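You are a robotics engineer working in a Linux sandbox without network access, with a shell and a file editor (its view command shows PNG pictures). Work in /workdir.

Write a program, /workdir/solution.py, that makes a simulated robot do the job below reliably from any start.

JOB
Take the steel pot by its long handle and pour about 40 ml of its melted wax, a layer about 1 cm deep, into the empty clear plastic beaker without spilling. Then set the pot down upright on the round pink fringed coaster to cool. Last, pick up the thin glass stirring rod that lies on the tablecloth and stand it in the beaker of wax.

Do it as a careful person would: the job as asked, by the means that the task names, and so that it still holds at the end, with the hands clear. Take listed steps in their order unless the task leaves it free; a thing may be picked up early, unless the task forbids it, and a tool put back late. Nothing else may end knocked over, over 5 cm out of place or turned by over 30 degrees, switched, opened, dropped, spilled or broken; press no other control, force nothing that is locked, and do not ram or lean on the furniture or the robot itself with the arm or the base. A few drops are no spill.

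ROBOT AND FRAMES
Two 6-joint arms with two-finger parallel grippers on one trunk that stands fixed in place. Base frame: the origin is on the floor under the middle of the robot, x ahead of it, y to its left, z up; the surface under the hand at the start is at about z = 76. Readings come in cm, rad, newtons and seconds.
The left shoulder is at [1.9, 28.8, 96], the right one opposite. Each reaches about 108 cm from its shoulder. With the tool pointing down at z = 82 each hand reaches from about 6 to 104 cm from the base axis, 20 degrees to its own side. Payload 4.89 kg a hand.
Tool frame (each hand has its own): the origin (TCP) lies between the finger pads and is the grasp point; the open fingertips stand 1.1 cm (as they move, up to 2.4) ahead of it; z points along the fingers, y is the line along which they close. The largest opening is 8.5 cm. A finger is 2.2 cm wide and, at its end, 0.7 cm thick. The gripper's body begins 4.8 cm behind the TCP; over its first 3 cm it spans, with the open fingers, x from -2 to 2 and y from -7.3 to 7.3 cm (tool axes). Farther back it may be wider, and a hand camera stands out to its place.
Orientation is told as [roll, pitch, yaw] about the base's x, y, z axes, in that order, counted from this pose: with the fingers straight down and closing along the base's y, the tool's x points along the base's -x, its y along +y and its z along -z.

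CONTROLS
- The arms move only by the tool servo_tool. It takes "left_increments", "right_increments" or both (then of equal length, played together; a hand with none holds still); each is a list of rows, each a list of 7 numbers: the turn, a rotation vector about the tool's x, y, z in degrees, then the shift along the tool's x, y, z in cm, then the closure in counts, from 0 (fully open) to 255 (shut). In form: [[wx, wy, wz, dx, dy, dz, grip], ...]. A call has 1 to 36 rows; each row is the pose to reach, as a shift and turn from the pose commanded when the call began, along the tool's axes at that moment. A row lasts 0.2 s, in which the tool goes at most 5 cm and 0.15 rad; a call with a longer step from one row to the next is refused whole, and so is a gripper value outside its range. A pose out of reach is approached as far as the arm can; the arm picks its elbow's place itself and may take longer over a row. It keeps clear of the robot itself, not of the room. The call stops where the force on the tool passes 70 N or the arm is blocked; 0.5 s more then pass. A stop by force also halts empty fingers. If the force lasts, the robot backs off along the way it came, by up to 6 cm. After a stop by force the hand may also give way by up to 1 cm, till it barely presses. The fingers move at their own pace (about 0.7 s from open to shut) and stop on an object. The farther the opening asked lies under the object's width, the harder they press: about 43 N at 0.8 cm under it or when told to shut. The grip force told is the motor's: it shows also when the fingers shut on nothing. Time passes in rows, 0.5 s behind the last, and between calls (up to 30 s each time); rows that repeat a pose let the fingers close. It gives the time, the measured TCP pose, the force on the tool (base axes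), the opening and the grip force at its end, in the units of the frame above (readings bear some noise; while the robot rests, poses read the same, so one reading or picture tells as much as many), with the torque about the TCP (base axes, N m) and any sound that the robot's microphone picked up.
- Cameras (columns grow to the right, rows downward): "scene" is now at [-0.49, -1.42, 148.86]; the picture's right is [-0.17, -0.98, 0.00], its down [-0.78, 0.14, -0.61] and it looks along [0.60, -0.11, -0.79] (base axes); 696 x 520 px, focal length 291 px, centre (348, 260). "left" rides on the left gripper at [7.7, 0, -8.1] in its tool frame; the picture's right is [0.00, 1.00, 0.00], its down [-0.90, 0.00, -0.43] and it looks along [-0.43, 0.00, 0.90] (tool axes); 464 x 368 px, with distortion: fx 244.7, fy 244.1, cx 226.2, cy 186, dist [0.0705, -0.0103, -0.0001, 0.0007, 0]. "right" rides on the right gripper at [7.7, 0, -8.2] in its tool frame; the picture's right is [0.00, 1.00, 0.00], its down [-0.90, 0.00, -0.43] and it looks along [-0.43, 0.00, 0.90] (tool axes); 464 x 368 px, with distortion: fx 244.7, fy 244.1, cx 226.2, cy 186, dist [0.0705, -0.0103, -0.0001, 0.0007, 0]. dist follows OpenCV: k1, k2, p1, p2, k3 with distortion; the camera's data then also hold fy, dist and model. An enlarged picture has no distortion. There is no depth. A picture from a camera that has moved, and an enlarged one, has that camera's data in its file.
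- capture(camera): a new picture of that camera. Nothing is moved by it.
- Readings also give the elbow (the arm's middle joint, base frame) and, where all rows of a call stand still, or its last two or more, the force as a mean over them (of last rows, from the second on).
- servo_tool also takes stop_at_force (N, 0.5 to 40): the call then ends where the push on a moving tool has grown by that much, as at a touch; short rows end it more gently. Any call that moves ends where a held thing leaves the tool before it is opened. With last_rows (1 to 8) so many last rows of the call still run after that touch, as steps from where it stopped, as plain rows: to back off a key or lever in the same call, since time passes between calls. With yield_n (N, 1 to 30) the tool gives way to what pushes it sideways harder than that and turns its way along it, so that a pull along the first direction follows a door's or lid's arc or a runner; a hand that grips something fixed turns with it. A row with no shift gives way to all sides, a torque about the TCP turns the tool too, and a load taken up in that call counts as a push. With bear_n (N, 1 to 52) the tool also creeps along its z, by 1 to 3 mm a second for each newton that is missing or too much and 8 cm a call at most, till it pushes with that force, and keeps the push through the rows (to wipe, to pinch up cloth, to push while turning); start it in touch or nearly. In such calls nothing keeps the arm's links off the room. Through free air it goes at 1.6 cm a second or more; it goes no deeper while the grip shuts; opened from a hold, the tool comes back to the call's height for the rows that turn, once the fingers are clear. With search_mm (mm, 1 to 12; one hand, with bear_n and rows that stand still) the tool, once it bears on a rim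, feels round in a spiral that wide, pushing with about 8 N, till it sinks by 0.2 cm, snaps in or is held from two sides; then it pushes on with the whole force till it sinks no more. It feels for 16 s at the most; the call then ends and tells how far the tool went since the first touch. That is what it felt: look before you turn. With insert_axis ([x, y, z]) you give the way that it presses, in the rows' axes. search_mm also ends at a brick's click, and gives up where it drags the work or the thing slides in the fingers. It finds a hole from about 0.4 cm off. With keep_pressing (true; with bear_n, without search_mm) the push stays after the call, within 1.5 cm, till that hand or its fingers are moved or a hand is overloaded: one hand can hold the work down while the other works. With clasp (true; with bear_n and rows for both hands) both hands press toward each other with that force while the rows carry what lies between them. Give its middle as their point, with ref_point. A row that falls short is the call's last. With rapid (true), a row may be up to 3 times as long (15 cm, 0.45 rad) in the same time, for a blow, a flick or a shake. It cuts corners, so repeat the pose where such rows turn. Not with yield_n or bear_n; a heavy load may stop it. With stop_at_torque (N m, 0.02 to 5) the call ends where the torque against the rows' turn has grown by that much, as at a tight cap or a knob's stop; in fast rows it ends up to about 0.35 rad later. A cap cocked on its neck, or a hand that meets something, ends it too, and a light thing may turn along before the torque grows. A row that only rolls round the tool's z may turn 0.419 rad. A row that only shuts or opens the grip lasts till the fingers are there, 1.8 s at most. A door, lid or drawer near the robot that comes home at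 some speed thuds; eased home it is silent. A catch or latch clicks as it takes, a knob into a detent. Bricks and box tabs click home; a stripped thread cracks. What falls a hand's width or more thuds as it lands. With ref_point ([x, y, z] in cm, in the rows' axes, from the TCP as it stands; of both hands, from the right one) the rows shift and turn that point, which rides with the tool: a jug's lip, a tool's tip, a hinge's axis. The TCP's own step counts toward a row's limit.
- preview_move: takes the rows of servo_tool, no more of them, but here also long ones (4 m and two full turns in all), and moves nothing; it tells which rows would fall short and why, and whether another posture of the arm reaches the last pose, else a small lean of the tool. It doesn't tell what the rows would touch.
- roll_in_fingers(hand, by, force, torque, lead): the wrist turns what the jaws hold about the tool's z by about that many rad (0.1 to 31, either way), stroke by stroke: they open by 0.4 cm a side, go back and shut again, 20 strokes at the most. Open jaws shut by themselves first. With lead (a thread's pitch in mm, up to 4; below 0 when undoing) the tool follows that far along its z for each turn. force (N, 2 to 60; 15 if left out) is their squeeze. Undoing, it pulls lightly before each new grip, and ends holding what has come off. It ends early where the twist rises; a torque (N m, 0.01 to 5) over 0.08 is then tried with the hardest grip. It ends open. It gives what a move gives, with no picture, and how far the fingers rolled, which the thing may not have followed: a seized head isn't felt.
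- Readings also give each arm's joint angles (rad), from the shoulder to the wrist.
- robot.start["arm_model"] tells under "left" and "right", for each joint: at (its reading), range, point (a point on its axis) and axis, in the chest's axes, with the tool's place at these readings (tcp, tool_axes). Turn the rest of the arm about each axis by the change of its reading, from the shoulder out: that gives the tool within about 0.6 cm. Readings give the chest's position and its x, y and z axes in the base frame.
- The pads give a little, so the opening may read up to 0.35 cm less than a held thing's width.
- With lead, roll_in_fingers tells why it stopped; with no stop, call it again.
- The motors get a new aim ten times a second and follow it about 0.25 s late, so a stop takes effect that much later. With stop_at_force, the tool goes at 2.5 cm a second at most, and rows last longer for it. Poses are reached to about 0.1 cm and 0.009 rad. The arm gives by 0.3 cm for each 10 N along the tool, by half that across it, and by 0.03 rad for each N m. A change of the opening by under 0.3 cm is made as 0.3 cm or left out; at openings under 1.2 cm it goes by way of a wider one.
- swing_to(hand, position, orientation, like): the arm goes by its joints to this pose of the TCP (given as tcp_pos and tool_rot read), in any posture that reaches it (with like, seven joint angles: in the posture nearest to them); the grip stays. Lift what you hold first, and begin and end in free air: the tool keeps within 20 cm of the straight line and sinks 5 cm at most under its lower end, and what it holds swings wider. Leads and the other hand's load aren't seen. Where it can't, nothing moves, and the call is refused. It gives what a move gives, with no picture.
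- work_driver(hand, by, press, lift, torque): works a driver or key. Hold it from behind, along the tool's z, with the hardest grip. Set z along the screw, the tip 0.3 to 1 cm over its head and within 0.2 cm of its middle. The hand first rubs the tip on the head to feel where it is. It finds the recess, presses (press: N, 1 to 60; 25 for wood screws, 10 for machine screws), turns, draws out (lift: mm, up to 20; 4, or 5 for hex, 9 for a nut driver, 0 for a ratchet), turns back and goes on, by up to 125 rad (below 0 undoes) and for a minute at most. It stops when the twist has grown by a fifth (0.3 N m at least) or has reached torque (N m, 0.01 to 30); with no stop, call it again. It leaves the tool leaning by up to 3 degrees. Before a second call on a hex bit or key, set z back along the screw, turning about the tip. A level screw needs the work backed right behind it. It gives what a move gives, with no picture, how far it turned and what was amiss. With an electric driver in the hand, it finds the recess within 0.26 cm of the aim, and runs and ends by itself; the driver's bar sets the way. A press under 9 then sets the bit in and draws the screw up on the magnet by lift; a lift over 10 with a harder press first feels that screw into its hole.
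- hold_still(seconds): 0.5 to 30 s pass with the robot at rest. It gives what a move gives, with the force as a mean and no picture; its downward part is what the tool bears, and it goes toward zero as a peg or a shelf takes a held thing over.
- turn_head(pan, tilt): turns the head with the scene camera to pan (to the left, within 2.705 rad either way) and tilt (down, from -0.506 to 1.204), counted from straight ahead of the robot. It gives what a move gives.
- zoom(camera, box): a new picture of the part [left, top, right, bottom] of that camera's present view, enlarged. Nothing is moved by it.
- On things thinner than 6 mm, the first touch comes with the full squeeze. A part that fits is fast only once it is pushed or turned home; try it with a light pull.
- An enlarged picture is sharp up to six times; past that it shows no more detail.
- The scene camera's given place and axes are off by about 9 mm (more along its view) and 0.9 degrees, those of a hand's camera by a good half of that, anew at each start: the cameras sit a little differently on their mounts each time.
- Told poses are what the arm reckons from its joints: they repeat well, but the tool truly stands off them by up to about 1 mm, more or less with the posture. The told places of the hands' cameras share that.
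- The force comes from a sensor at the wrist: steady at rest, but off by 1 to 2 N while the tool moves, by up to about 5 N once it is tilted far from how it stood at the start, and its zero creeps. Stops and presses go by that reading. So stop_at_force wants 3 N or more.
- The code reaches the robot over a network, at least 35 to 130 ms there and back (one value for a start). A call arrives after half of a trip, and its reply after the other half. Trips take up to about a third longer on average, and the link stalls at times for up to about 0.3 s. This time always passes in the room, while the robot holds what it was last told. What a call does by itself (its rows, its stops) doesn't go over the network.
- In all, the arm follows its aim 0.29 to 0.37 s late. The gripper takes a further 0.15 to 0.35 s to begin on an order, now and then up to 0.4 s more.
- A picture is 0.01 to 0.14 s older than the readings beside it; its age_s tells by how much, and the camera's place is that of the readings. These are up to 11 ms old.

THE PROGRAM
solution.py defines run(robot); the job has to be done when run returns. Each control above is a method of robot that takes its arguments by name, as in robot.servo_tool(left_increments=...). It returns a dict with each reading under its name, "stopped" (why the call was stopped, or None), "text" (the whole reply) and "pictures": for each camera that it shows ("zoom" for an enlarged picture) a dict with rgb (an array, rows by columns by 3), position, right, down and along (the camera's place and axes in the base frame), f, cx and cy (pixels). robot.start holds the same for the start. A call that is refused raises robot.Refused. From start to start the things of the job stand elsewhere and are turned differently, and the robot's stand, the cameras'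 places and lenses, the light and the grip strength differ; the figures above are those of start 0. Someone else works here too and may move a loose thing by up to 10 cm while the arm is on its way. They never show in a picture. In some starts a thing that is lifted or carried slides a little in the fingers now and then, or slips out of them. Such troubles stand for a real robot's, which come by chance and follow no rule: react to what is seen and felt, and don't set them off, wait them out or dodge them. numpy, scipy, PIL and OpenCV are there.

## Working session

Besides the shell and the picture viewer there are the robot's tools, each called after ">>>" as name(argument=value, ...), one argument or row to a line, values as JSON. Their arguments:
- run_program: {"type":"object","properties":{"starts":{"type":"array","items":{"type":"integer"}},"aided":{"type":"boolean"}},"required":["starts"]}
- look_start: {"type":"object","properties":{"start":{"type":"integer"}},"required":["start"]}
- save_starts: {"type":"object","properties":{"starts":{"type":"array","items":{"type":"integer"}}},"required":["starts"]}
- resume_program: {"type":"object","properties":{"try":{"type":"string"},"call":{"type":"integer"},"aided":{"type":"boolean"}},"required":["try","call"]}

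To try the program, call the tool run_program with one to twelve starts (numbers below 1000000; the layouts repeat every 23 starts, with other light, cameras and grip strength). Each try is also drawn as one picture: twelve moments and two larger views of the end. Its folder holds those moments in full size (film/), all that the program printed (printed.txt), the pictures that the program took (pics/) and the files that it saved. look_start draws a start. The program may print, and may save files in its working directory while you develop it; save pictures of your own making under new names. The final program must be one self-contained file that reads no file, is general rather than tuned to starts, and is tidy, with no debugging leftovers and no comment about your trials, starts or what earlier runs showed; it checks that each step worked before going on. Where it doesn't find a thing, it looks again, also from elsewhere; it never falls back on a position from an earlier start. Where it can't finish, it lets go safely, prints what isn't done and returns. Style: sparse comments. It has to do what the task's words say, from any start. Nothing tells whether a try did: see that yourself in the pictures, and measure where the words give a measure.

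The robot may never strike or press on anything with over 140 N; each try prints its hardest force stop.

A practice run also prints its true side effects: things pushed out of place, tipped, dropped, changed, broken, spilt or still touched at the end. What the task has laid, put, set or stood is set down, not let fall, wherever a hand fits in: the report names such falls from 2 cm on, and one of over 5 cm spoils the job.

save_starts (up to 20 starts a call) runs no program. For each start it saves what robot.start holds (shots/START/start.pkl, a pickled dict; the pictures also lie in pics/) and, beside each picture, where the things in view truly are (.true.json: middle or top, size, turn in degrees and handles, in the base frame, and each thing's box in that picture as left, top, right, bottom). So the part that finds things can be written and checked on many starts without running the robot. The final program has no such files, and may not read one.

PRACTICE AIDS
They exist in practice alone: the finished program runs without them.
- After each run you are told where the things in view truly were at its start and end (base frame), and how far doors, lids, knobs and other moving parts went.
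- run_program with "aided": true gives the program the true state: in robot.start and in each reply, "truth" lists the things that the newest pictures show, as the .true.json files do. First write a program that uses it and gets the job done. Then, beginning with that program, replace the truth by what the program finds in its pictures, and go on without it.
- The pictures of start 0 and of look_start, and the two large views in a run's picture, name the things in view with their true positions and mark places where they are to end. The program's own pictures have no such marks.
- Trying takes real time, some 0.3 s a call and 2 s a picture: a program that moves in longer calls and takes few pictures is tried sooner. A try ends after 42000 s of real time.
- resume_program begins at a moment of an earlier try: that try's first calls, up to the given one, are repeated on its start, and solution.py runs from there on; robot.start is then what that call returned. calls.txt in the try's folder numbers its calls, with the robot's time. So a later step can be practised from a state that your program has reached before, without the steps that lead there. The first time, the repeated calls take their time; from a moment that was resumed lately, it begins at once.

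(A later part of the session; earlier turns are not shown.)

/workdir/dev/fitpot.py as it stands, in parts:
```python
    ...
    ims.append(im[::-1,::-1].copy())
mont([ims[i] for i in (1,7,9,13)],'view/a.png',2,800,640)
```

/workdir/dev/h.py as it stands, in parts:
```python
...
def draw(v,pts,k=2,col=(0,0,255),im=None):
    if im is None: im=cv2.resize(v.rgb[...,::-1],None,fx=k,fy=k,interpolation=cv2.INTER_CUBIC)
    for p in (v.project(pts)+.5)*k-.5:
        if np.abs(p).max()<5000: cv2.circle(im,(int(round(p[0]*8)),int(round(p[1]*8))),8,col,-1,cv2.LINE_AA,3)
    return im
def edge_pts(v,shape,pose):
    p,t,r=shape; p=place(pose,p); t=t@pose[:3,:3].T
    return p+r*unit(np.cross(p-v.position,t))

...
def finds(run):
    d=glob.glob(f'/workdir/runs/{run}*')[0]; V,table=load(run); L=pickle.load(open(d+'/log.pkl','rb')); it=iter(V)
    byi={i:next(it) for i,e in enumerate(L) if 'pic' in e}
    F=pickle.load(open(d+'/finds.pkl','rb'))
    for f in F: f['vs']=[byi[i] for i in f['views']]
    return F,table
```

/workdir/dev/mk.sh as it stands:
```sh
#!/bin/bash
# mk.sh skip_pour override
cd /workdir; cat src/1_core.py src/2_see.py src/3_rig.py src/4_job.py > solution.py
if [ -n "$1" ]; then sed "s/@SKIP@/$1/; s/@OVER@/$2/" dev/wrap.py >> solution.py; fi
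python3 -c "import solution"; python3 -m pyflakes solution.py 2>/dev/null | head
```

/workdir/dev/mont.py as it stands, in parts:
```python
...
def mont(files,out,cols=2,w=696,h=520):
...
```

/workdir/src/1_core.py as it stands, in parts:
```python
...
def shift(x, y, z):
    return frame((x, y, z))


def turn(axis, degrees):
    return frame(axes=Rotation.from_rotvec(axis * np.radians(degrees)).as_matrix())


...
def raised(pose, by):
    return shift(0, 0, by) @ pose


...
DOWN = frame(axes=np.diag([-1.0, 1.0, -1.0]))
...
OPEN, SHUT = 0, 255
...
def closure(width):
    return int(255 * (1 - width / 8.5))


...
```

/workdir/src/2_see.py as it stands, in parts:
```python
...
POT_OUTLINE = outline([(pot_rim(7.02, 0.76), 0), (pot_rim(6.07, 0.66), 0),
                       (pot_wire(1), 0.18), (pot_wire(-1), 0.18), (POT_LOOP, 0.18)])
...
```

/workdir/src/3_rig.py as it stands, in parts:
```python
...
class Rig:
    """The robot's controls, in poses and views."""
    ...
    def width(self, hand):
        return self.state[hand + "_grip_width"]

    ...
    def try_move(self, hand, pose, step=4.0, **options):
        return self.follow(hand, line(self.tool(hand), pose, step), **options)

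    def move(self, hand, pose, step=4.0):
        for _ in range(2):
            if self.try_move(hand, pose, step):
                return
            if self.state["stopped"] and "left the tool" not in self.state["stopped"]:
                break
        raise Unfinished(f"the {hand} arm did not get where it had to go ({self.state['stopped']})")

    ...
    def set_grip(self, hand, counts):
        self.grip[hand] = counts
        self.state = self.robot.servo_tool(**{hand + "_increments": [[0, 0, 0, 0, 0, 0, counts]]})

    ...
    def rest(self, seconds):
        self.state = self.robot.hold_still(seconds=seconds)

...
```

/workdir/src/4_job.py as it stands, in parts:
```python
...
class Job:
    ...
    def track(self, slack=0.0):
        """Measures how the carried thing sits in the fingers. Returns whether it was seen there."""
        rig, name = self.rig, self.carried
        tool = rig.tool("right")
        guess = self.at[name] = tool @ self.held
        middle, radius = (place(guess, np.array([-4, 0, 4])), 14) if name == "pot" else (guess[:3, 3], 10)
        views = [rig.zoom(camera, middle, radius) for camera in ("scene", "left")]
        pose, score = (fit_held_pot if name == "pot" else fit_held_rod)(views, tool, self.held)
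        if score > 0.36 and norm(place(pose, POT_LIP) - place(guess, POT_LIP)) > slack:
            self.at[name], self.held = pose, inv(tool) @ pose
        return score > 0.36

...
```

```bash
cd /workdir; for r in 10 4 9 13 14 15; do echo == $r; grep -E "held_rod|standing|grip 255|  !|MOVED" runs/022_start$r/dev.txt | sed 's/stopped in row//; s/(right hand): the force on the tool changed by as much as//' | cut -c1-150; done
```

```text
== 10
[85]   ! right  10  miss [0.01, 0.03, 0.73] 0.4 at [48.17, -17.99, 78.44] F [0.3, 0.3, 0.8]
[87]   grip 255 w 0.48 gf 35.1 tcp [48.16, -17.99, 78.45] F [0.2, -0.1, 0.5]
[114]   grip 255 w 0.4 gf 34.2 tcp [34.9, -17.24, 75.98] F [-0.1, 0.5, 0.2]
[130]   fit_held_rod 0.71 err [-0.1, 0.0, -0.2] tilt 22.5/22 change [0.0, 0.4, 0.0] [0.0, 0.09, -0.06] w 0.4
[136]   fit_held_rod 0.55 err [0.0, -0.1, -0.1] tilt 21.7/22 change [-0.0, -0.4, -0.0] [-0.0, -0.1, 0.0] w 0.4
[159]   find_standing_rod 0.53 err [0.1, 0.1, 0.1] tilt 35.5/34 w 2.6
== 4
[85]   ! right  11  miss [0.02, -0.02, 0.61] 0.3 at [43.13, -23.02, 78.38] F [-0.5, -0.1, 0.1]
[86]   grip 255 w 0.49 gf 38.4 tcp [43.13, -23.02, 78.4] F [-0.5, 0.0, 0.8]
[113]   grip 255 w 0.4 gf 38.2 tcp [30.03, -22.91, 76.07] F [-0.2, -0.3, 0.3]
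[129]   fit_held_rod 0.66 err [-0.1, -0.0, -0.1] tilt 22.1/22 change [-0.0, -0.0, 0.0] [0.0, 0.04, -0.07] w 0.4
[135]   fit_held_rod 0.55 err [-0.1, -0.0, -0.2] tilt 22.0/22 change [-0.0, -0.0, 0.0] [-0.0, -0.07, -0.0] w 0.4
[158]   find_standing_rod 0.54 err [-0.1, -0.0, 0.1] tilt 35.1/34 w 2.61
== 9
[86]   ! right  11  miss [0.02, -0.01, 0.7] 0.0 at [43.16, -23.08, 78.4] F [0.0, -0.1, -0.1]
[87]   grip 255 w 0.47 gf 37.5 tcp [43.16, -23.08, 78.41] F [-0.5, 0.1, 0.3]
[113]   grip 255 w 0.39 gf 36.4 tcp [29.78, -22.42, 76.07] F [-0.2, -0.1, -0.2]
[130]   fit_held_rod 0.71 err [-0.0, -0.0, 0.0] tilt 22.1/22 change [-0.0, 0.2, 0.0] [0.0, 0.03, 0.04] w 0.39
[135]   fit_held_rod 0.52 err [-0.0, -0.0, 0.1] tilt 22.3/22 change [-0.0, 0.3, 0.0] [0.0, -0.03, -0.04] w 0.39
[155]   find_standing_rod 0.54 err [-0.0, -0.0, -0.0] tilt 35.2/34 w 2.61
== 13
[85]   ! right  12  miss [0.04, -0.02, 0.54] 0.5 at [43.08, -18.08, 78.4] F [-0.3, -0.5, 1.2]
[87]   grip 255 w 0.47 gf 30.4 tcp [43.08, -18.09, 78.43] F [0.0, -0.2, 0.9]
[113]   grip 255 w 0.0 gf 27.3 tcp [29.82, -17.44, 76.18] F [-0.5, -0.1, 0.5]
[120]   MOVED glass stirring rod [34.8, -17.6, 76.2] -> [40.6, -21.8, 76.2] 89.0 93.0 90 at take_rod tcp [ 41. -18.  96.]
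[134]   ! right  13  miss [0.03, 0.03, 0.53] 0.2 at [40.53, -21.77, 78.39] F [-0.1, 0.1, 0.6]
[136]   grip 255 w 0.43 gf 30.3 tcp [40.53, -21.77, 78.41] F [0.9, 0.1, 1.2]
[162]   grip 255 w 0.4 gf 29.9 tcp [29.93, -21.79, 76.22] F [-0.1, 0.5, 0.8]
[178]   fit_held_rod 0.76 err [-0.1, -0.1, -0.0] tilt 21.8/22 change [0.0, -0.3, -0.0] [-0.0, -0.17, 0.02] w 0.4
[184]   fit_held_rod 0.57 err [0.0, -0.2, -0.0] tilt 22.1/22 change [-0.0, 0.1, 0.0] [0.0, -0.06, -0.07] w 0.4
[208]   find_standing_rod 0.54 err [-0.1, -0.1, 0.2] tilt 35.3/34 w 2.59
== 14
[86]   ! right  10  miss [0.02, 0.04, 0.76] 0.3 at [48.21, -13.02, 78.37] F [-0.1, 0.0, 1.0]
[88]   grip 255 w 0.47 gf 35.1 tcp [48.21, -13.01, 78.39] F [-0.2, -0.2, 2.0]
[115]   grip 255 w 0.0 gf 30.6 tcp [34.99, -12.69, 75.99] F [-0.2, -0.4, 1.0]
[122]   MOVED glass stirring rod [39.8, -12.7, 76.2] -> [48.2, -16.1, 76.2] -90.0 -85.0 90 at take_rod tcp [ 46. -13.  96.]
[136]   ! right  10  miss [0.01, 0.02, 0.75] 0.3 at [48.37, -16.11, 78.36] F [-0.7, -0.6, 0.3]
[138]   grip 255 w 0.44 gf 34.8 tcp [48.38, -16.11, 78.38] F [-0.5, -0.4, 0.2]
[166]   grip 255 w 0.4 gf 33.9 tcp [34.98, -16.18, 76.0] F [-0.5, -0.4, 0.4]
[182]   fit_held_rod 0.64 err [-0.1, -0.1, -0.2] tilt 15.7/16 change [-0.0, -6.4, -0.0] [-0.02, 0.13, 0.01] w 0.4
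[185]   fit_held_rod 0.68 err [-0.1, -0.0, -0.2] tilt 22.4/23 change [0.0, 0.5, 0.0] [-0.0, -0.01, -0.05] w 0.4
[191]   fit_held_rod 0.53 err [0.0, -0.0, -0.2] tilt 22.4/22 change [0.0, 0.4, 0.0] [-0.01, -0.05, -0.06] w 0.4
[215]   find_standing_rod 0.60 err [-0.1, -0.1, 0.1] tilt 35.0/34 w 2.6
== 15
[87]   ! right  11  miss [0.06, -0.0, 0.63] 0.2 at [53.15, -17.99, 78.37] F [-0.2, 0.2, 0.3]
[88]   grip 255 w 0.48 gf 32.0 tcp [53.15, -17.99, 78.4] F [-0.3, 0.0, 0.7]
[115]   grip 255 w 0.39 gf 30.7 tcp [39.97, -17.84, 76.05] F [-0.3, 0.1, 0.2]
[132]   fit_held_rod 0.72 err [-0.1, 0.1, -0.2] tilt 21.9/22 change [-0.0, -0.1, -0.0] [0.0, 0.08, -0.03] w 0.39
[138]   fit_held_rod 0.55 err [-0.1, -0.0, -0.2] tilt 22.4/22 change [0.0, 0.1, 0.0] [0.0, -0.04, -0.02] w 0.39
[158]   find_standing_rod 0.54 err [-0.0, 0.0, 0.1] tilt 35.4/34 w 2.6
```

View /workdir/runs/022_start14/film.png

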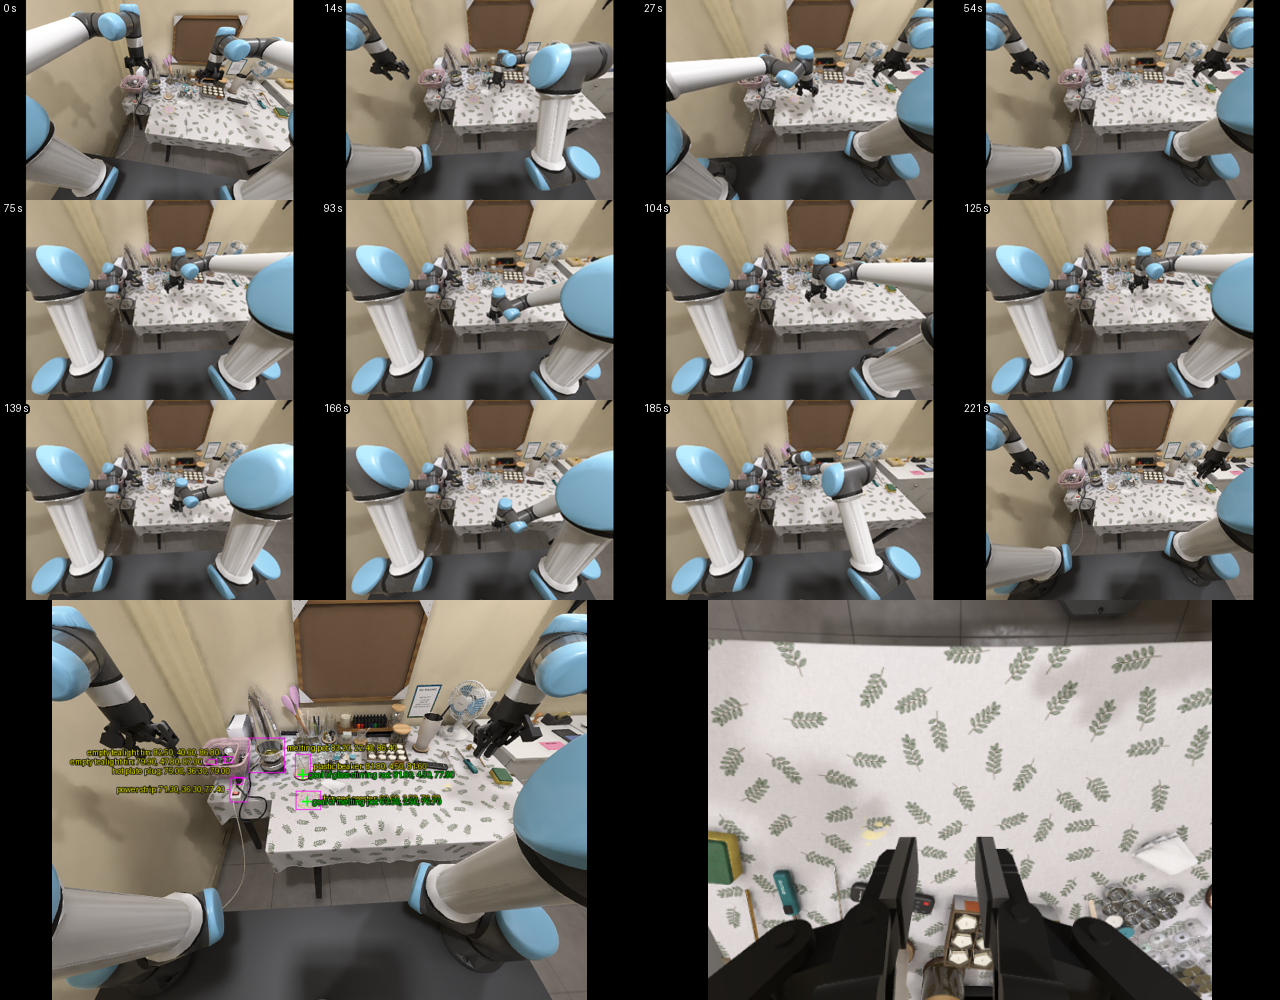

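```bash
cd /workdir && cat src/1_core.py src/3_rig.py > /tmp/base.py && cat > /tmp/x.py <<'E'
def run(robot):
    robot.start['pictures']={c:robot.capture(camera=c)['pictures'][c] for c in ('left','right','scene')}
    rig=Rig(robot); rig.grip['right']=closure(3)
    g=shift(76.8,-5.5-3.3,84.6)@DOWN
    rig.move('right',raised(g,15)); rig.move('right',g,1); rig.set_grip('right',SHUT); print(rig.width('right'))
    rig.move('right',raised(g,16),1.5)
    rig.move('right',shift(66,-30,112)@DOWN,2)
    for a in (40,80,110,135):
        print(rig.try_move('right',shift(66,-30,112+a/8)@turn(Y,-a)@turn(Z,0)@DOWN,2),rig.width('right'),rig.state['right_tool_rot'],rig.state['stopped'])
    rig.rest(15); robot.capture(camera='scene'); robot.capture(camera='right')
E
cat /tmp/base.py /tmp/x.py > solution.py
```

```text
(no output)
```

>>> resume_program(
  try="017_start9",
  call=214,
  aided=true,
)

```text
start 9: the program ran to its end; ended at 293 s after 15 calls; force stops 0; side effects: wax beaker tipped; spilled 41 ml or g; wax beaker was pushed out of place; wax beaker is still touched; something was spilt; picture: runs/023_start9/film.png
truly, at the start (base frame, cm): melting pot middle [78.2, 12.4, 86.4], turned -109.0 degrees; plastic beaker middle [76.8, -5.5, 81.6], turned -132.0 degrees; fringed coaster middle [57.3, -1.4, 76.2], turned 87.0 degrees; glass stirring rod middle [43.0, -23.0, 76.2], turned -90.0 degrees; wax beaker top [76.8, -5.5, 77.5], turned -132.0 degrees; power strip switch middle [61.9, 26.2, 79.0], turned to 12.0 degrees (shut -12.0, open 12.0); empty tealight tin middle [77.5, 30.6, 86.8], turned -93.0 degrees; hot plate plug middle [70.0, 26.3, 79.0], turned -90.0 degrees; empty tealight tin middle [76.3, 30.2, 84.7], turned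 -74.0 degrees; empty tealight tin middle [80.1, 29.5, 87.2], turned -80.0 degrees; power strip middle [66.3, 26.3, 77.4], turned -90.0 degrees; empty tealight tin middle [75.0, 34.6, 85.5], turned -90.0 degrees; empty tealight tin middle [74.9, 37.8, 87.0], turned -107.0 degrees; hot plate cord middle [63.8, 20.7, 74.9]; empty tealight tin middle [82.9, 31.5, 87.8], turned -76.0 degrees; empty tealight tin middle [78.6, 35.2, 86.0], turned 172.0 degrees
truly, at the end (base frame, cm): melting pot middle [53.0, -0.7, 79.6], turned -101.0 degrees; plastic beaker middle [68.2, -27.0, 131.1], turned -57.0 degrees; fringed coaster middle [57.3, -1.4, 76.2], turned 87.0 degrees; glass stirring rod middle [43.0, -23.0, 76.2], turned -90.0 degrees; empty tealight tin middle [74.9, 37.8, 87.0], turned -107.0 degrees; empty tealight tin middle [75.0, 34.6, 85.5], turned -90.0 degrees; empty tealight tin middle [76.8, 38.3, 85.7], turned -103.0 degrees; power strip switch middle [61.9, 26.2, 79.0], turned to 12.0 degrees (shut -12.0, open 12.0); empty tealight tin middle [75.3, 32.2, 84.0], turned -91.0 degrees; empty tealight tin middle [77.5, 30.6, 86.8], turned -93.0 degrees; empty tealight tin middle [78.6, 35.2, 86.0], turned 172.0 degrees; empty tealight tin middle [76.3, 30.2, 84.7], turned -73.0 degrees; empty tealight tin middle [80.1, 29.5, 87.2], turned -80.0 degrees; empty tealight tin middle [80.9, 38.1, 85.9], turned -103.0 degrees; empty tealight tin middle [82.1, 36.7, 87.3], turned -89.0 degrees; hot plate plug middle [70.0, 26.3, 79.0], turned -90.0 degrees
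truly, parts that move: power strip switch turns from -12 (shut) to 12 (open) degrees: 12 at the start, 12 to 12 on the way, 12 at the end; heat dial turns from 0 (shut) to 180 (open) degrees: 0 at the start, 0 to 0 on the way, 0 at the end
0.7
True 0.66 [-0.004, -0.7, 0.003] None
True 0.66 [0.03, -1.391, -0.033] None
True 0.66 [-3.138, -1.218, 3.136] None
True 0.66 [3.142, -0.784, -3.138] None
```

```bash
cd /workdir && dev/mk.sh 0 0
```

```text
(no output)
```

>>> run_program(
  starts=[5,19,11,3,6,12,16,17],
  aided=true,
)

```text
start 5: the program ran to its end; ended at 413 s after 364 calls; force stops 0; side effects: none; picture: runs/024_start5/film.png
truly, at the start (base frame, cm): melting pot middle [83.2, 17.4, 86.4], turned -109.0 degrees; plastic beaker middle [81.8, -0.5, 81.6], turned -132.0 degrees; fringed coaster middle [53.6, -10.4, 76.2], turned -6.0 degrees; glass stirring rod middle [48.0, -18.0, 76.2], turned -90.0 degrees; wax beaker top [81.8, -0.5, 77.5], turned -132.0 degrees; power strip switch middle [66.9, 31.2, 79.0], turned to 12.0 degrees (shut -12.0, open 12.0); empty tealight tin middle [82.5, 35.6, 86.8], turned -93.0 degrees; empty tealight tin middle [79.9, 42.8, 87.0], turned -107.0 degrees; empty tealight tin middle [80.0, 39.6, 85.5], turned -90.0 degrees; empty tealight tin middle [81.3, 35.2, 84.7], turned -74.0 degrees; hot plate plug middle [75.0, 31.3, 79.0], turned -90.0 degrees; empty tealight tin middle [80.3, 37.2, 84.0], turned -91.0 degrees; paper tissue middle [72.4, -15.2, 76.5], its own corners [[73.8, -10.4, 76.2], [73.4, -10.4, 76.2], [73.4, -10.4, 76.3], [73.8, -10.5, 76.4]], 28% lying open; paper tissue middle [73.1, -16.4, 76.7], its own corners [[73.5, -11.4, 76.6], [73.1, -11.4, 76.6], [73.1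, -11.4, 76.7], [73.5, -11.5, 76.7]], 29% lying open; empty tealight tin middle [85.1, 34.5, 87.2], turned -80.0 degrees; power strip middle [71.3, 31.3, 77.4], turned -90.0 degrees
truly, at the end (base frame, cm): melting pot middle [83.3, 17.6, 86.4], turned -109.0 degrees; plastic beaker middle [81.8, -0.5, 81.6], turned -132.0 degrees; fringed coaster middle [53.6, -10.4, 76.2], turned -6.0 degrees; glass stirring rod middle [48.0, -18.0, 76.2], turned -90.0 degrees; wax beaker top [81.8, -0.5, 77.5], turned -132.0 degrees; power strip switch middle [66.9, 31.2, 79.0], turned to 12.0 degrees (shut -12.0, open 12.0); empty tealight tin middle [79.9, 42.8, 87.0], turned -107.0 degrees; empty tealight tin middle [80.0, 39.6, 85.5], turned -90.0 degrees
truly, parts that move: power strip switch turns from -12 (shut) to 12 (open) degrees: 12 at the start, 12 to 12 on the way, 12 at the end; heat dial turns from 0 (shut) to 180 (open) degrees: 0 at the start, 0 to 0 on the way, 0 at the end
Not done: pour the wax, set the pot on the coaster, stand the rod in the beaker, see that the pot is still on the coaster. Stopped because it failed time and again.
depth 0.0 tilt 51.5

start 19: the program ran to its end; ended at 314 s after 250 calls; force stops 0; side effects: none; picture: runs/024_start19/film.png
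truly, at the start (base frame, cm): melting pot middle [83.2, 12.4, 86.4], turned -109.0 degrees; plastic beaker middle [81.8, -5.5, 81.6], turned -132.0 degrees; fringed coaster middle [48.0, -11.3, 76.2], turned -75.0 degrees; glass stirring rod middle [48.0, -23.0, 76.2], turned -90.0 degrees; wax beaker top [81.8, -5.5, 77.5], turned -132.0 degrees; power strip switch middle [66.9, 26.2, 79.0], turned to 12.0 degrees (shut -12.0, open 12.0); hot plate plug middle [75.0, 26.3, 79.0], turned -90.0 degrees; power strip middle [71.3, 26.3, 77.4], turned -90.0 degrees; empty tealight tin middle [82.5, 30.6, 86.8], turned -93.0 degrees; empty tealight tin middle [81.3, 30.2, 84.7], turned -74.0 degrees; empty tealight tin middle [79.9, 37.8, 87.0], turned -107.0 degrees; empty tealight tin middle [80.0, 34.6, 85.5], turned -90.0 degrees; empty tealight tin middle [80.3, 32.2, 84.0], turned -91.0 degrees; hot plate cord middle [68.8, 20.7, 74.9]; empty tealight tin middle [85.1, 29.5, 87.2], turned -80.0 degrees
truly, at the end (base frame, cm): melting pot middle [43.8, -8.5, 79.6], turned -112.0 degrees; plastic beaker middle [81.8, -5.5, 81.6], turned -132.0 degrees; fringed coaster middle [48.0, -11.3, 76.2], turned -75.0 degrees; glass stirring rod middle [83.1, -4.4, 84.2], turned 107.0 degrees; wax beaker top [81.8, -5.5, 77.5], turned -132.0 degrees; empty tealight tin middle [79.9, 37.8, 87.0], turned -107.0 degrees
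truly, parts that move: power strip switch turns from -12 (shut) to 12 (open) degrees: 12 at the start, 12 to 12 on the way, 12 at the end; heat dial turns from 0 (shut) to 180 (open) degrees: 0 at the start, 0 to 0 on the way, 0 at the end
Trouble: the rod slipped out of the fingers.
depth 1.26 tilt 49.3

start 11: the program ran to its end; ended at 319 s after 232 calls; force stops 0; side effects: none; picture: runs/024_start11/film.png
truly, at the start (base frame, cm): melting pot middle [78.2, 17.4, 86.4], turned -109.0 degrees; plastic beaker middle [76.8, -0.5, 81.6], turned -132.0 degrees; fringed coaster middle [37.7, 1.8, 76.2], turned -6.0 degrees; glass stirring rod middle [43.0, -18.0, 76.2], turned -90.0 degrees; wax beaker top [76.8, -0.5, 77.5], turned -132.0 degrees; paper tissue middle [67.4, -15.2, 76.5], its own corners [[68.8, -10.4, 76.2], [68.4, -10.4, 76.2], [68.4, -10.4, 76.3], [68.8, -10.5, 76.4]], 28% lying open; paper tissue middle [68.1, -16.4, 76.7], its own corners [[68.5, -11.4, 76.6], [68.1, -11.4, 76.6], [68.1, -11.4, 76.7], [68.5, -11.5, 76.7]], 29% lying open; power strip switch middle [61.9, 31.2, 79.0], turned to 12.0 degrees (shut -12.0, open 12.0); paper tissue middle [67.3, -13.7, 76.2], its own corners [[69.5, -9.2, 76.0], [69.1, -9.1, 76.1], [69.0, -9.1, 76.1], [69.4, -9.3, 76.2]], 29% lying open; empty tealight tin middle [77.5, 35.6, 86.8], turned -93.0 degrees; empty tealight tin middle [74.9, 42.8, 87.0], turned -107.0 degrees; empty tealight tin middle [76.3, 35.2, 84.7], turned -74.0 degrees; empty tealight tin middle [75.0, 39.6, 85.5], turned -90.0 degrees; empty tealight tin middle [80.1, 34.5, 87.2], turned -80.0 degrees; empty tealight tin middle [75.3, 37.2, 84.0], turned -91.0 degrees; hot plate plug middle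 [70.0, 31.3, 79.0], turned -90.0 degrees
truly, at the end (base frame, cm): melting pot middle [33.0, 2.7, 79.6], turned -101.0 degrees; plastic beaker middle [76.8, -0.5, 81.6], turned -132.0 degrees; fringed coaster middle [37.7, 1.8, 76.2], turned -6.0 degrees; glass stirring rod middle [78.1, 0.6, 84.2], turned 9.0 degrees; wax beaker top [76.8, -0.5, 77.5], turned -132.0 degrees; empty tealight tin middle [74.9, 42.8, 87.0], turned -107.0 degrees; power strip switch middle [61.9, 31.2, 79.0], turned to 12.0 degrees (shut -12.0, open 12.0); empty tealight tin middle [77.5, 35.6, 86.8], turned -93.0 degrees; empty tealight tin middle [78.6, 40.2, 86.0], turned 172.0 degrees; hot plate plug middle [70.0, 31.3, 79.0], turned -90.0 degrees; empty tealight tin middle [80.1, 34.5, 87.2], turned -80.0 degrees; power strip middle [66.3, 31.3, 77.4], turned -90.0 degrees; empty tealight tin middle [82.1, 41.7, 87.3], turned -89.0 degrees; empty tealight tin middle [80.9, 43.1, 85.9], turned -103.0 degrees; empty tealight tin middle [82.9, 36.5, 87.8], turned -76.0 degrees
truly, parts that move: power strip switch turns from -12 (shut) to 12 (open) degrees: 12 at the start, 12 to 12 on the way, 12 at the end; heat dial turns from 0 (shut) to 180 (open) degrees: 0 at the start, 0 to 0 on the way, 0 at the end
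[222]   MOVED glass stirring rod [43.0, -18.0, 76.2] -> [47.1, -13.1, 76.2] -90.0 91.0 90 at take_rod tcp [ 49. -18.  96.]
depth 1.24 tilt 48.1

start 3: the program ran to its end; ended at 364 s after 284 calls; force stops 0; side effects: none; picture: runs/024_start3/film.png
truly, at the start (base frame, cm): melting pot middle [78.2, 22.4, 86.4], turned -109.0 degrees; plastic beaker middle [76.8, 4.5, 81.6], turned -132.0 degrees; fringed coaster middle [42.8, 15.2, 76.2], turned -174.0 degrees; glass stirring rod middle [43.0, -13.0, 76.2], turned -90.0 degrees; wax beaker top [76.8, 4.5, 77.5], turned -132.0 degrees; empty tealight tin middle [77.5, 40.6, 86.8], turned -93.0 degrees; empty tealight tin middle [80.1, 39.5, 87.2], turned -80.0 degrees; empty tealight tin middle [76.3, 40.2, 84.7], turned -74.0 degrees; power strip switch middle [61.9, 36.3, 79.0], turned to 12.0 degrees (shut -12.0, open 12.0); hot plate plug middle [70.0, 36.3, 79.0], turned -90.0 degrees; empty tealight tin middle [75.3, 42.2, 84.0], turned -91.0 degrees; empty tealight tin middle [75.0, 44.6, 85.5], turned -90.0 degrees; empty tealight tin middle [74.9, 47.8, 87.0], turned -107.0 degrees; empty tealight tin middle [82.9, 41.5, 87.8], turned -76.0 degrees; power strip middle [66.3, 36.3, 77.4], turned -90.0 degrees; empty tealight tin middle [78.6, 45.2, 86.0], turned 172.0 degrees
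truly, at the end (base frame, cm): melting pot middle [38.4, 16.5, 79.6], turned -102.0 degrees; plastic beaker middle [76.8, 4.5, 81.6], turned -132.0 degrees; fringed coaster middle [42.8, 15.2, 76.2], turned -174.0 degrees; glass stirring rod middle [78.0, 5.7, 84.2], turned -171.0 degrees; wax beaker top [76.8, 4.5, 77.5], turned -132.0 degrees; power strip switch middle [61.9, 36.3, 79.0], turned to 12.0 degrees (shut -12.0, open 12.0); empty tealight tin middle [74.9, 47.8, 87.0], turned -107.0 degrees; empty tealight tin middle [75.0, 44.6, 85.5], turned -90.0 degrees; empty tealight tin middle [77.5, 40.6, 86.8], turned -93.0 degrees; hot plate plug middle [70.0, 36.3, 79.0], turned -90.0 degrees; power strip middle [66.3, 36.3, 77.4], turned -90.0 degrees; empty tealight tin middle [80.1, 39.5, 87.2], turned -80.0 degrees; empty tealight tin middle [78.6, 45.2, 86.0], turned 172.0 degrees; empty tealight tin middle [82.9, 41.6, 87.8], turned -76.0 degrees; empty tealight tin middle [82.1, 46.7, 87.3], turned -89.0 degrees; empty tealight tin middle [80.9, 48.2, 85.9], turned -103.0 degrees
truly, parts that move: power strip switch turns from -12 (shut) to 12 (open) degrees: 12 at the start, 12 to 12 on the way, 12 at the end; heat dial turns from 0 (shut) to 180 (open) degrees: 0 at the start, 0 to 0 on the way, 0 at the end
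[52]  find beaker 0.567 err [-26.1, 17.8, -1.2] 0.0 BAD 
[101]  find beaker 0.359 err [-33.4, 18.4, -1.2] 0.0 BAD 
[105]  find beaker 0.364 err [-33.5, 18.6, -1.0] 0.0 BAD 
[251]   MOVED glass stirring rod [43.0, -13.0, 76.2] -> [43.4, -19.2, 76.2] -90.0 -90.0 90 at take_rod tcp [ 49. -13.  96.]
Trouble: the rod slipped out of the fingers.
depth 1.04 tilt 52.1

start 6: the program ran to its end; ended at 302 s after 217 calls; force stops 0; side effects: none; picture: runs/024_start6/film.png
truly, at the start (base frame, cm): melting pot middle [88.2, 12.4, 86.4], turned -109.0 degrees; plastic beaker middle [86.8, -5.5, 81.6], turned -132.0 degrees; fringed coaster middle [60.7, 4.4, 76.2], turned -7.0 degrees; glass stirring rod middle [53.0, -23.0, 76.2], turned -90.0 degrees; wax beaker top [86.8, -5.5, 77.5], turned -132.0 degrees; power strip switch middle [71.9, 26.2, 79.0], turned to 12.0 degrees (shut -12.0, open 12.0); paper tissue middle [77.4, -20.2, 76.5], its own corners [[78.8, -15.4, 76.2], [78.4, -15.4, 76.2], [78.4, -15.4, 76.3], [78.8, -15.5, 76.4]], 28% lying open; paper tissue middle [78.1, -21.4, 76.7], its own corners [[78.5, -16.4, 76.6], [78.1, -16.4, 76.6], [78.1, -16.4, 76.7], [78.5, -16.5, 76.7]], 29% lying open; paper tissue middle [77.3, -18.7, 76.2], its own corners [[79.5, -14.2, 76.0], [79.1, -14.1, 76.1], [79.0, -14.1, 76.1], [79.4, -14.3, 76.2]], 29% lying open
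truly, at the end (base frame, cm): melting pot middle [56.2, 5.6, 79.6], turned -101.0 degrees; plastic beaker middle [86.8, -5.5, 81.6], turned -132.0 degrees; fringed coaster middle [60.7, 4.4, 76.2], turned -7.0 degrees; glass stirring rod middle [88.2, -4.5, 84.2], turned 145.0 degrees; wax beaker top [86.8, -5.5, 77.5], turned -132.0 degrees
truly, parts that move: power strip switch turns from -12 (shut) to 12 (open) degrees: 12 at the start, 12 to 12 on the way, 12 at the end; heat dial turns from 0 (shut) to 180 (open) degrees: 0 at the start, 0 to 0 on the way, 0 at the end
depth 1.26 tilt 49.1

start 12: the program ran to its end; ended at 293 s after 221 calls; force stops 0; side effects: none; picture: runs/024_start12/film.png
truly, at the start (base frame, cm): melting pot middle [88.2, 22.4, 86.4], turned -109.0 degrees; plastic beaker middle [86.8, 4.5, 81.6], turned -132.0 degrees; fringed coaster middle [57.3, -3.9, 76.2], turned 138.0 degrees; glass stirring rod middle [53.0, -13.0, 76.2], turned -90.0 degrees; wax beaker top [86.8, 4.5, 77.5], turned -132.0 degrees; power strip switch middle [71.9, 36.2, 79.0], turned to 12.0 degrees (shut -12.0, open 12.0); hot plate plug middle [80.0, 36.3, 79.0], turned -90.0 degrees; power strip middle [76.3, 36.3, 77.4], turned -90.0 degrees; empty tealight tin middle [87.5, 40.6, 86.8], turned -93.0 degrees; hot plate cord middle [73.8, 30.7, 74.9]; empty tealight tin middle [86.3, 40.2, 84.7], turned -74.0 degrees; empty tealight tin middle [90.1, 39.5, 87.2], turned -80.0 degrees; empty tealight tin middle [84.9, 47.8, 87.0], turned -107.0 degrees; empty tealight tin middle [88.6, 45.2, 86.0], turned 172.0 degrees; empty tealight tin middle [92.9, 41.5, 87.8], turned -76.0 degrees; empty tealight tin middle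 [90.9, 42.0, 85.8], turned -88.0 degrees
truly, at the end (base frame, cm): melting pot middle [52.6, -2.3, 79.6], turned -101.0 degrees; plastic beaker middle [86.9, 4.3, 81.6], turned -134.0 degrees; fringed coaster middle [57.3, -3.9, 76.2], turned 138.0 degrees; glass stirring rod middle [88.2, 5.4, 84.2], turned 144.0 degrees; wax beaker top [86.9, 4.3, 77.5], turned -134.0 degrees; power strip switch middle [71.9, 36.2, 79.0], turned to 12.0 degrees (shut -12.0, open 12.0)
truly, parts that move: power strip switch turns from -12 (shut) to 12 (open) degrees: 12 at the start, 12 to 12 on the way, 12 at the end; heat dial turns from 0 (shut) to 180 (open) degrees: 0 at the start, 0 to 0 on the way, 0 at the end
depth 1.14 tilt 51.8

start 16: the program ran to its end; ended at 299 s after 217 calls; force stops 0; side effects: none; picture: runs/024_start16/film.png
truly, at the start (base frame, cm): melting pot middle [78.2, 17.4, 86.4], turned -109.0 degrees; plastic beaker middle [76.8, -0.5, 81.6], turned -132.0 degrees; fringed coaster middle [50.1, -6.5, 76.2], turned -4.0 degrees; glass stirring rod middle [43.0, -18.0, 76.2], turned -90.0 degrees; wax beaker top [76.8, -0.5, 77.5], turned -132.0 degrees; empty tealight tin middle [77.5, 35.6, 86.8], turned -93.0 degrees; empty tealight tin middle [74.9, 42.8, 87.0], turned -107.0 degrees; empty tealight tin middle [80.1, 34.5, 87.2], turned -80.0 degrees; empty tealight tin middle [75.0, 39.6, 85.5], turned -90.0 degrees; empty tealight tin middle [76.3, 35.2, 84.7], turned -74.0 degrees; empty tealight tin middle [75.3, 37.2, 84.0], turned -91.0 degrees; power strip switch middle [61.9, 31.2, 79.0], turned to 12.0 degrees (shut -12.0, open 12.0); empty tealight tin middle [82.9, 36.5, 87.8], turned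 -76.0 degrees; empty tealight tin middle [78.6, 40.2, 86.0], turned 172.0 degrees; hot plate plug middle [70.0, 31.3, 79.0], turned -90.0 degrees; empty tealight tin middle [76.8, 43.3, 85.7], turned -103.0 degrees
truly, at the end (base frame, cm): melting pot middle [45.5, -4.6, 79.6], turned -103.0 degrees; plastic beaker middle [76.8, -0.3, 81.6], turned -132.0 degrees; fringed coaster middle [50.1, -6.5, 76.2], turned -4.0 degrees; glass stirring rod middle [78.1, 0.8, 84.2], turned 146.0 degrees; wax beaker top [76.8, -0.3, 77.5], turned -132.0 degrees; empty tealight tin middle [74.9, 42.8, 87.0], turned -107.0 degrees; power strip switch middle [61.9, 31.2, 79.0], turned to 12.0 degrees (shut -12.0, open 12.0); empty tealight tin middle [75.0, 39.6, 85.5], turned -90.0 degrees; empty tealight tin middle [77.5, 35.6, 86.8], turned -93.0 degrees; empty tealight tin middle [78.6, 40.2, 86.0], turned 172.0 degrees; hot plate plug middle [70.0, 31.3, 79.0], turned -90.0 degrees; empty tealight tin middle [80.1, 34.5, 87.2], turned -80.0 degrees; power strip middle [66.3, 31.3, 77.4], turned -90.0 degrees; empty tealight tin middle [82.1, 41.7, 87.3], turned -89.0 degrees; empty tealight tin middle [80.9, 43.1, 85.9], turned -103.0 degrees; empty tealight tin middle [82.9, 36.5, 87.8], turned -76.0 degrees
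truly, parts that move: power strip switch turns from -12 (shut) to 12 (open) degrees: 12 at the start, 12 to 12 on the way, 12 at the end; heat dial turns from 0 (shut) to 180 (open) degrees: 0 at the start, 0 to 0 on the way, 0 at the end
depth 1.46 tilt 49.6

start 17: the program ran to its end; ended at 332 s after 283 calls; force stops 0; side effects: none; picture: runs/024_start17/film.png
truly, at the start (base frame, cm): melting pot middle [83.2, 17.4, 86.4], turned -109.0 degrees; plastic beaker middle [81.8, -0.5, 81.6], turned -132.0 degrees; fringed coaster middle [62.1, 9.7, 76.2], turned -3.0 degrees; glass stirring rod middle [48.0, -18.0, 76.2], turned -90.0 degrees; wax beaker top [81.8, -0.5, 77.5], turned -132.0 degrees; power strip switch middle [66.9, 31.2, 79.0], turned to 12.0 degrees (shut -12.0, open 12.0); empty tealight tin middle [82.5, 35.6, 86.8], turned -93.0 degrees; empty tealight tin middle [79.9, 42.8, 87.0], turned -107.0 degrees; empty tealight tin middle [81.3, 35.2, 84.7], turned -74.0 degrees; empty tealight tin middle [80.0, 39.6, 85.5], turned -90.0 degrees; hot plate plug middle [75.0, 31.3, 79.0], turned -90.0 degrees; empty tealight tin middle [80.3, 37.2, 84.0], turned -91.0 degrees; empty tealight tin middle [85.1, 34.5, 87.2], turned -80.0 degrees; power strip middle [71.3, 31.3, 77.4], turned -90.0 degrees; empty tealight tin middle [83.6, 40.2, 86.0], turned 172.0 degrees; empty tealight tin middle [81.8, 43.3, 85.7], turned -103.0 degrees
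truly, at the end (base frame, cm): melting pot middle [57.5, 10.5, 79.6], turned -101.0 degrees; plastic beaker middle [81.8, -0.5, 81.6], turned -132.0 degrees; fringed coaster middle [62.1, 9.7, 76.2], turned -3.0 degrees; glass stirring rod middle [83.1, 0.6, 84.2], turned 146.0 degrees; wax beaker top [81.8, -0.5, 77.5], turned -132.0 degrees; power strip switch middle [66.9, 31.2, 79.0], turned to 12.0 degrees (shut -12.0, open 12.0); empty tealight tin middle [79.9, 42.8, 87.0], turned -107.0 degrees; empty tealight tin middle [80.0, 39.6, 85.5], turned -90.0 degrees
truly, parts that move: power strip switch turns from -12 (shut) to 12 (open) degrees: 12 at the start, 12 to 12 on the way, 12 at the end; heat dial turns from 0 (shut) to 180 (open) degrees: 0 at the start, 0 to 0 on the way, 0 at the end
depth 1.2 tilt 54.5
```

```bash
cd /workdir; cat > dev/brief.sh <<'E'
#!/bin/bash
sed -E 's/stopped in row//; s/\(right hand\): the force on the tool changed by as much as//; s/fit_held_//; s/np.float64//' "$1" | cut -c1-${2:-140}
E
chmod +x dev/brief.sh; dev/brief.sh runs/024_start5/dev.txt | grep -v "depth 0.00" | sed -n '8,100p'
```

```text
[51]  find rod 0.604 err [0.1, 0.1, -0.1] 0.3 5.4s
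[51] pour_wax
[51] take_pot
[67]  find pot 0.815 err [0.0, 0.1, 0.0] -0.1 
[76]  find pot 0.801 err [-0.0, 0.0, 0.0] -0.2 
[81]  find pot 0.816 err [-0.0, 0.1, 0.1] 0.1 
[87]   grip 255 w 0.44 gf 19.7 tcp [76.25, 19.92, 88.97] F [4.6, -3.1, 0.9]
[89]   pot 0.82 err [0.0, 0.0, 0.1] tilt 1.0/1 slide [0.3, -0.5, -0.2] [-0.01, 0.0, -0.02] w 0.44
[91] bring_pot_to_beaker
[100]   pot 0.81 err [0.0, 0.0, 0.0] tilt 0.0/0 slide [0.3, -0.4, -0.4] [0.08, 0.06, -0.06] w 0.44
[100]  find beaker 0.623 err [-0.0, 0.0, 0.0] 0.0 
[105]  find beaker 0.621 err [0.1, -0.1, -0.0] 0.0 
[105] bring_pot_to_beaker -> True
[105] pour
[111]   pot 0.82 err [-0.0, 0.1, 0.1] tilt 23.9/24 slide [0.3, -0.5, -0.3] [-0.01, 0.06, 0.07] w 0.44
[113]   pot 0.81 err [-0.0, 0.0, 0.1] tilt 26.2/26 slide [0.0, -0.4, -0.3] [-0.0, 0.03, 0.08] w 0.44
[115]   pot 0.81 err [-0.1, 0.1, 0.1] tilt 27.9/28 slide [0.2, -0.6, -0.5] [-0.06, 0.07, 0.08] w 0.44
[117]   pot 0.82 err [-0.0, 0.1, 0.0] tilt 30.6/30 slide [0.0, -0.6, -0.1] [-0.02, 0.04, 0.06] w 0.44
[119]   pot 0.82 err [0.0, 0.1, 0.0] tilt 32.2/32 slide [0.1, -0.4, -0.2] [-0.01, 0.05, 0.05] w 0.44
[122]   pot 0.81 err [0.0, 0.0, -0.0] tilt 34.1/34 slide [0.1, -0.9, 0.7] [0.06, 0.09, 0.07] w 0.44
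[124]   pot 0.73 err [0.1, 0.1, -0.1] tilt 34.8/34 slide [0.7, -1.2, 10.3] [0.42, 0.04, -0.05] w 0.44
[128]   pot 0.69 err [0.0, 0.0, 0.1] tilt 36.0/34 slide [2.4, 0.1, 14.9] [0.43, -0.36, -0.02] w 0.44
[131]   pot 0.56 err [0.0, 0.0, 0.0] tilt 40.0/38 slide [2.2, -0.2, 17.8] [0.51, -0.53, -0.02] w 0.44
[133]   pot 0.48 err [-0.0, -0.0, 0.1] tilt 41.7/40 slide [2.3, -0.1, 18.9] [0.6, -0.76, 0.01] w 0.44
[135]   pot 0.44 err [0.2, -0.1, 0.0] tilt 45.3/42 slide [0.9, 0.1, 16.5] [0.64, -0.3, -0.04] w 0.44
[138]   pot 0.48 err [0.1, -0.0, -0.1] tilt 44.5/42 slide [2.4, -0.0, 16.8] [0.57, -0.33, -0.06] w 0.44
[140]   pot 0.40 err [-0.4, 0.1, 0.1] tilt 48.5/44 slide [-0.0, -0.3, 21.4] [0.32, -1.04, 0.08] w 0.44
[143]   pot 0.30 err [-0.1, 0.1, 0.1] tilt 49.1/46 slide [1.2, -0.1, 17.7] [0.41, -0.48, 0.07] w 0.44
[152] pour_wax -> False
[152] pour_wax
[152] bring_pot_to_beaker
[159]   pot 0.68 err [0.2, -0.0, 0.0] tilt 1.9/5 slide [1.7, 0.6, 18.0] [0.65, -0.48, -0.07] w 0.44
[159]  find beaker 0.634 err [0.2, -0.1, -0.1] 0.0 
[164]  find beaker 0.608 err [0.1, -0.1, -0.0] 0.0 
[164] bring_pot_to_beaker -> True
[164] pour
[169]   pot 0.65 err [-0.1, -0.3, 0.2] tilt 23.0/21 slide [2.5, 0.4, 20.6] [0.76, -1.22, -0.04] w 0.44
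[169]   depth 0.02 at 23.0 match 0.64 
[172]   pot 0.55 err [0.0, -0.0, 0.0] tilt 32.6/30 slide [2.1, 0.1, 17.9] [0.54, -0.54, -0.03] w 0.44
[172]   depth 0.02 at 31.9 match 0.65 
[174]   pot 0.44 err [-0.1, -0.1, 0.2] tilt 40.8/38 slide [1.7, 0.5, 19.0] [0.58, -0.79, 0.06] w 0.44
[174]   depth 0.04 at 40.0 match 0.65 
[177]   pot 0.36 err [-0.6, 0.4, 0.2] tilt 48.8/45 slide [0.7, -0.4, 22.2] [0.06, -1.13, 0.16] w 0.44
[177]   depth 0.04 at 47.0 match 0.66 
[182]   depth 0.10 at 35.2 match 0.64 
[186] pour_wax -> False
[186] pour_wax
[186] bring_pot_to_beaker
[193]   pot 0.69 err [0.1, -0.1, -0.1] tilt 1.0/2 slide [1.7, 0.7, 17.6] [0.63, -0.49, -0.11] w 0.44
[193]  find beaker 0.616 err [0.2, -0.1, -0.0] 0.0 
[197]  find beaker 0.593 err [0.2, -0.1, -0.0] 0.0 
[197] bring_pot_to_beaker -> True
[197] pour
[203]   pot 0.68 err [-0.1, -0.3, 0.2] tilt 22.6/21 slide [2.9, 0.3, 20.7] [0.77, -1.17, -0.07] w 0.44
[203]   depth 0.12 at 22.6 match 0.59 
[206]   pot 0.56 err [0.1, -0.1, 0.0] tilt 33.2/31 slide [1.9, 0.1, 18.1] [0.59, -0.56, -0.02] w 0.44
[206]   depth 0.10 at 32.0 match 0.57 
[208]   pot 0.43 err [-0.1, -0.2, 0.4] tilt 40.9/39 slide [1.9, 0.5, 21.4] [0.73, -1.24, 0.11] w 0.44
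[208]   depth 0.10 at 40.0 match 0.57 
[210]   pot 0.36 err [-0.6, 0.3, 0.1] tilt 49.1/46 slide [0.7, -0.6, 22.1] [0.06, -1.14, 0.1] w 0.44
[210]   depth 0.12 at 49.1 match 0.59 
[213]   pot 0.32 err [-0.4, 0.4, -0.0] tilt 48.4/45 slide [0.8, -0.8, 19.3] [0.0, -0.61, 0.02] w 0.44
[213]   depth 0.20 at 48.3 match 0.59 
[218]   depth 0.22 at 36.7 match 0.55 
[222] pour_wax -> False
[222] pour_wax
[222] bring_pot_to_beaker
[229]   pot 0.70 err [0.0, -0.1, -0.0] tilt 1.8/3 slide [2.6, 0.7, 17.4] [0.59, -0.59, -0.08] w 0.44
[229]  find beaker 0.625 err [0.2, -0.1, -0.0] 0.0 
[234]  find beaker 0.587 err [0.2, -0.1, -0.0] 0.0 
[234] bring_pot_to_beaker -> True
[234] pour
[239]   pot 0.70 err [-0.1, 0.1, 0.0] tilt 23.2/22 slide [3.5, 0.3, 18.0] [0.48, -0.6, -0.01] w 0.44
[239]   depth 0.18 at 24.0 match 0.57 
[242]   pot 0.66 err [0.1, 0.0, 0.0] tilt 32.6/30 slide [2.1, -0.1, 17.0] [0.49, -0.4, -0.05] w 0.44
[242]   depth 0.24 at 31.9 match 0.57 
[244]   pot 0.51 err [0.0, 0.0, 0.1] tilt 41.0/38 slide [1.6, 0.2, 18.5] [0.59, -0.66, 0.01] w 0.44
[244]   depth 0.22 at 40.0 match 0.55 
[247]   pot 0.42 err [0.1, -0.3, 0.3] tilt 48.8/45 slide [0.4, 0.5, 20.8] [0.93, -1.13, 0.04] w 0.44
[247]   depth 0.20 at 46.8 match 0.54 
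[249]   pot 0.39 err [0.2, -0.3, 0.4] tilt 50.3/47 slide [0.5, 1.0, 21.5] [1.09, -1.32, 0.09] w 0.44
[249]   depth 0.38 at 48.4 match 0.55 
[251]   pot 0.45 err [0.1, -0.3, 0.4] tilt 51.1/48 slide [1.1, 0.6, 22.2] [1.05, -1.49, 0.06] w 0.44
[262] pour_wax -> False
[262] pour_wax
[262] bring_pot_to_beaker
[268]   pot 0.72 err [0.0, -0.1, -0.1] tilt 1.3/3 slide [2.7, 0.7, 17.4] [0.62, -0.55, -0.15] w 0.44
[268]  find beaker 0.588 err [0.2, -0.1, -0.0] 0.0 
[273]  find beaker 0.578 err [0.2, -0.2, -0.1] 0.0 
[273] bring_pot_to_beaker -> True
[273] pour
[279]   pot 0.66 err [0.1, -0.3, 0.1] tilt 24.2/22 slide [2.4, 0.4, 20.5] [0.9, -1.16, -0.06] w 0.44
[281]   pot 0.65 err [0.1, 0.0, -0.0] tilt 32.7/30 slide [2.2, 0.2, 17.1] [0.48, -0.4, -0.06] w 0.44
```

```bash
cd /workdir && dev/brief.sh runs/024_start5/dev.txt | grep -E "depth" | tail -32 | awk '{printf "%s %s@%s; ", $1,$3,$5}'; cat > /tmp/p1.py <<'E'
exec(open('/workdir/dev/h.py').read())
F,table=finds('024_start5')
H=[f for f in F if f['kind']=='fit_held_pot']
ims=[]
for k in (7,9,13,16):
    f=H[k]; print(k,f['score'],f['true'])
    for v in f['vs']: ims.append(draw(v,edge_pts(v,POT_OUTLINE,f['pose']),1))
mont([ims[i] for i in (0,2,4,6,1,3,5,7)],'view/a.png',4,464,368)
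E
python3 /tmp/p1.py
```

```text
[203] 0.12@22.6; [206] 0.10@32.0; [208] 0.10@40.0; [210] 0.12@49.1; [213] 0.20@48.3; [218] 0.22@36.7; [239] 0.18@24.0; [242] 0.24@31.9; [244] 0.22@40.0; [247] 0.20@46.8; [249] 0.38@48.4; [251] 0.00@51.1; [257] 0.00@38.6; [279] 0.00@24.1; [281] 0.00@32.1; [283] 0.00@39.9; [286] 0.52@47.1; [288] 0.54@50.7; [294] 0.60@36.4; [316] 0.60@23.9; [318] 0.60@31.9; [320] 0.60@40.0; [323] 0.66@49.3; [329] 0.66@35.0; [351] 0.62@24.6; [353] 0.62@32.1; [356] 0.64@40.0; [358] 0.60@47.0; [360] 0.66@48.4; [363] 0.70@50.1; [365] 0.74@52.4; [370] 0.00@39.5; 7 0.8097030979009124 {'name': 'melting pot', 'centre': [75.6, -6.9, 92.4], 'size': [12.4, 28.9, 6.5], 'yaw': -98.0, 'tilt': 34, 'foot_top_z': [86.2, 98.6], 'handles': [[67.4, -4.3, 94.6]]}
9 0.6927818421060062 {'name': 'melting pot', 'centre': [75.5, -6.9, 92.0], 'size': [12.4, 28.9, 6.5], 'yaw': -94.0, 'tilt': 34, 'foot_top_z': [85.0, 99.0], 'handles': [[67.4, -4.4, 94.7]]}
13 0.4778887065186062 {'name': 'melting pot', 'centre': [75.6, -6.6, 92.0], 'size': [12.4, 28.9, 6.5], 'yaw': -99.0, 'tilt': 42, 'foot_top_z': [85.3, 98.6], 'handles': [[67.5, -3.6, 93.9]]}
16 0.6785677300410309 {'name': 'melting pot', 'centre': [76.1, -6.4, 92.1], 'size': [12.4, 28.9, 6.5], 'yaw': -104.0, 'tilt': 5, 'foot_top_z': [88.3, 96.0], 'handles': [[67.8, -4.6, 94.7]]}
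```

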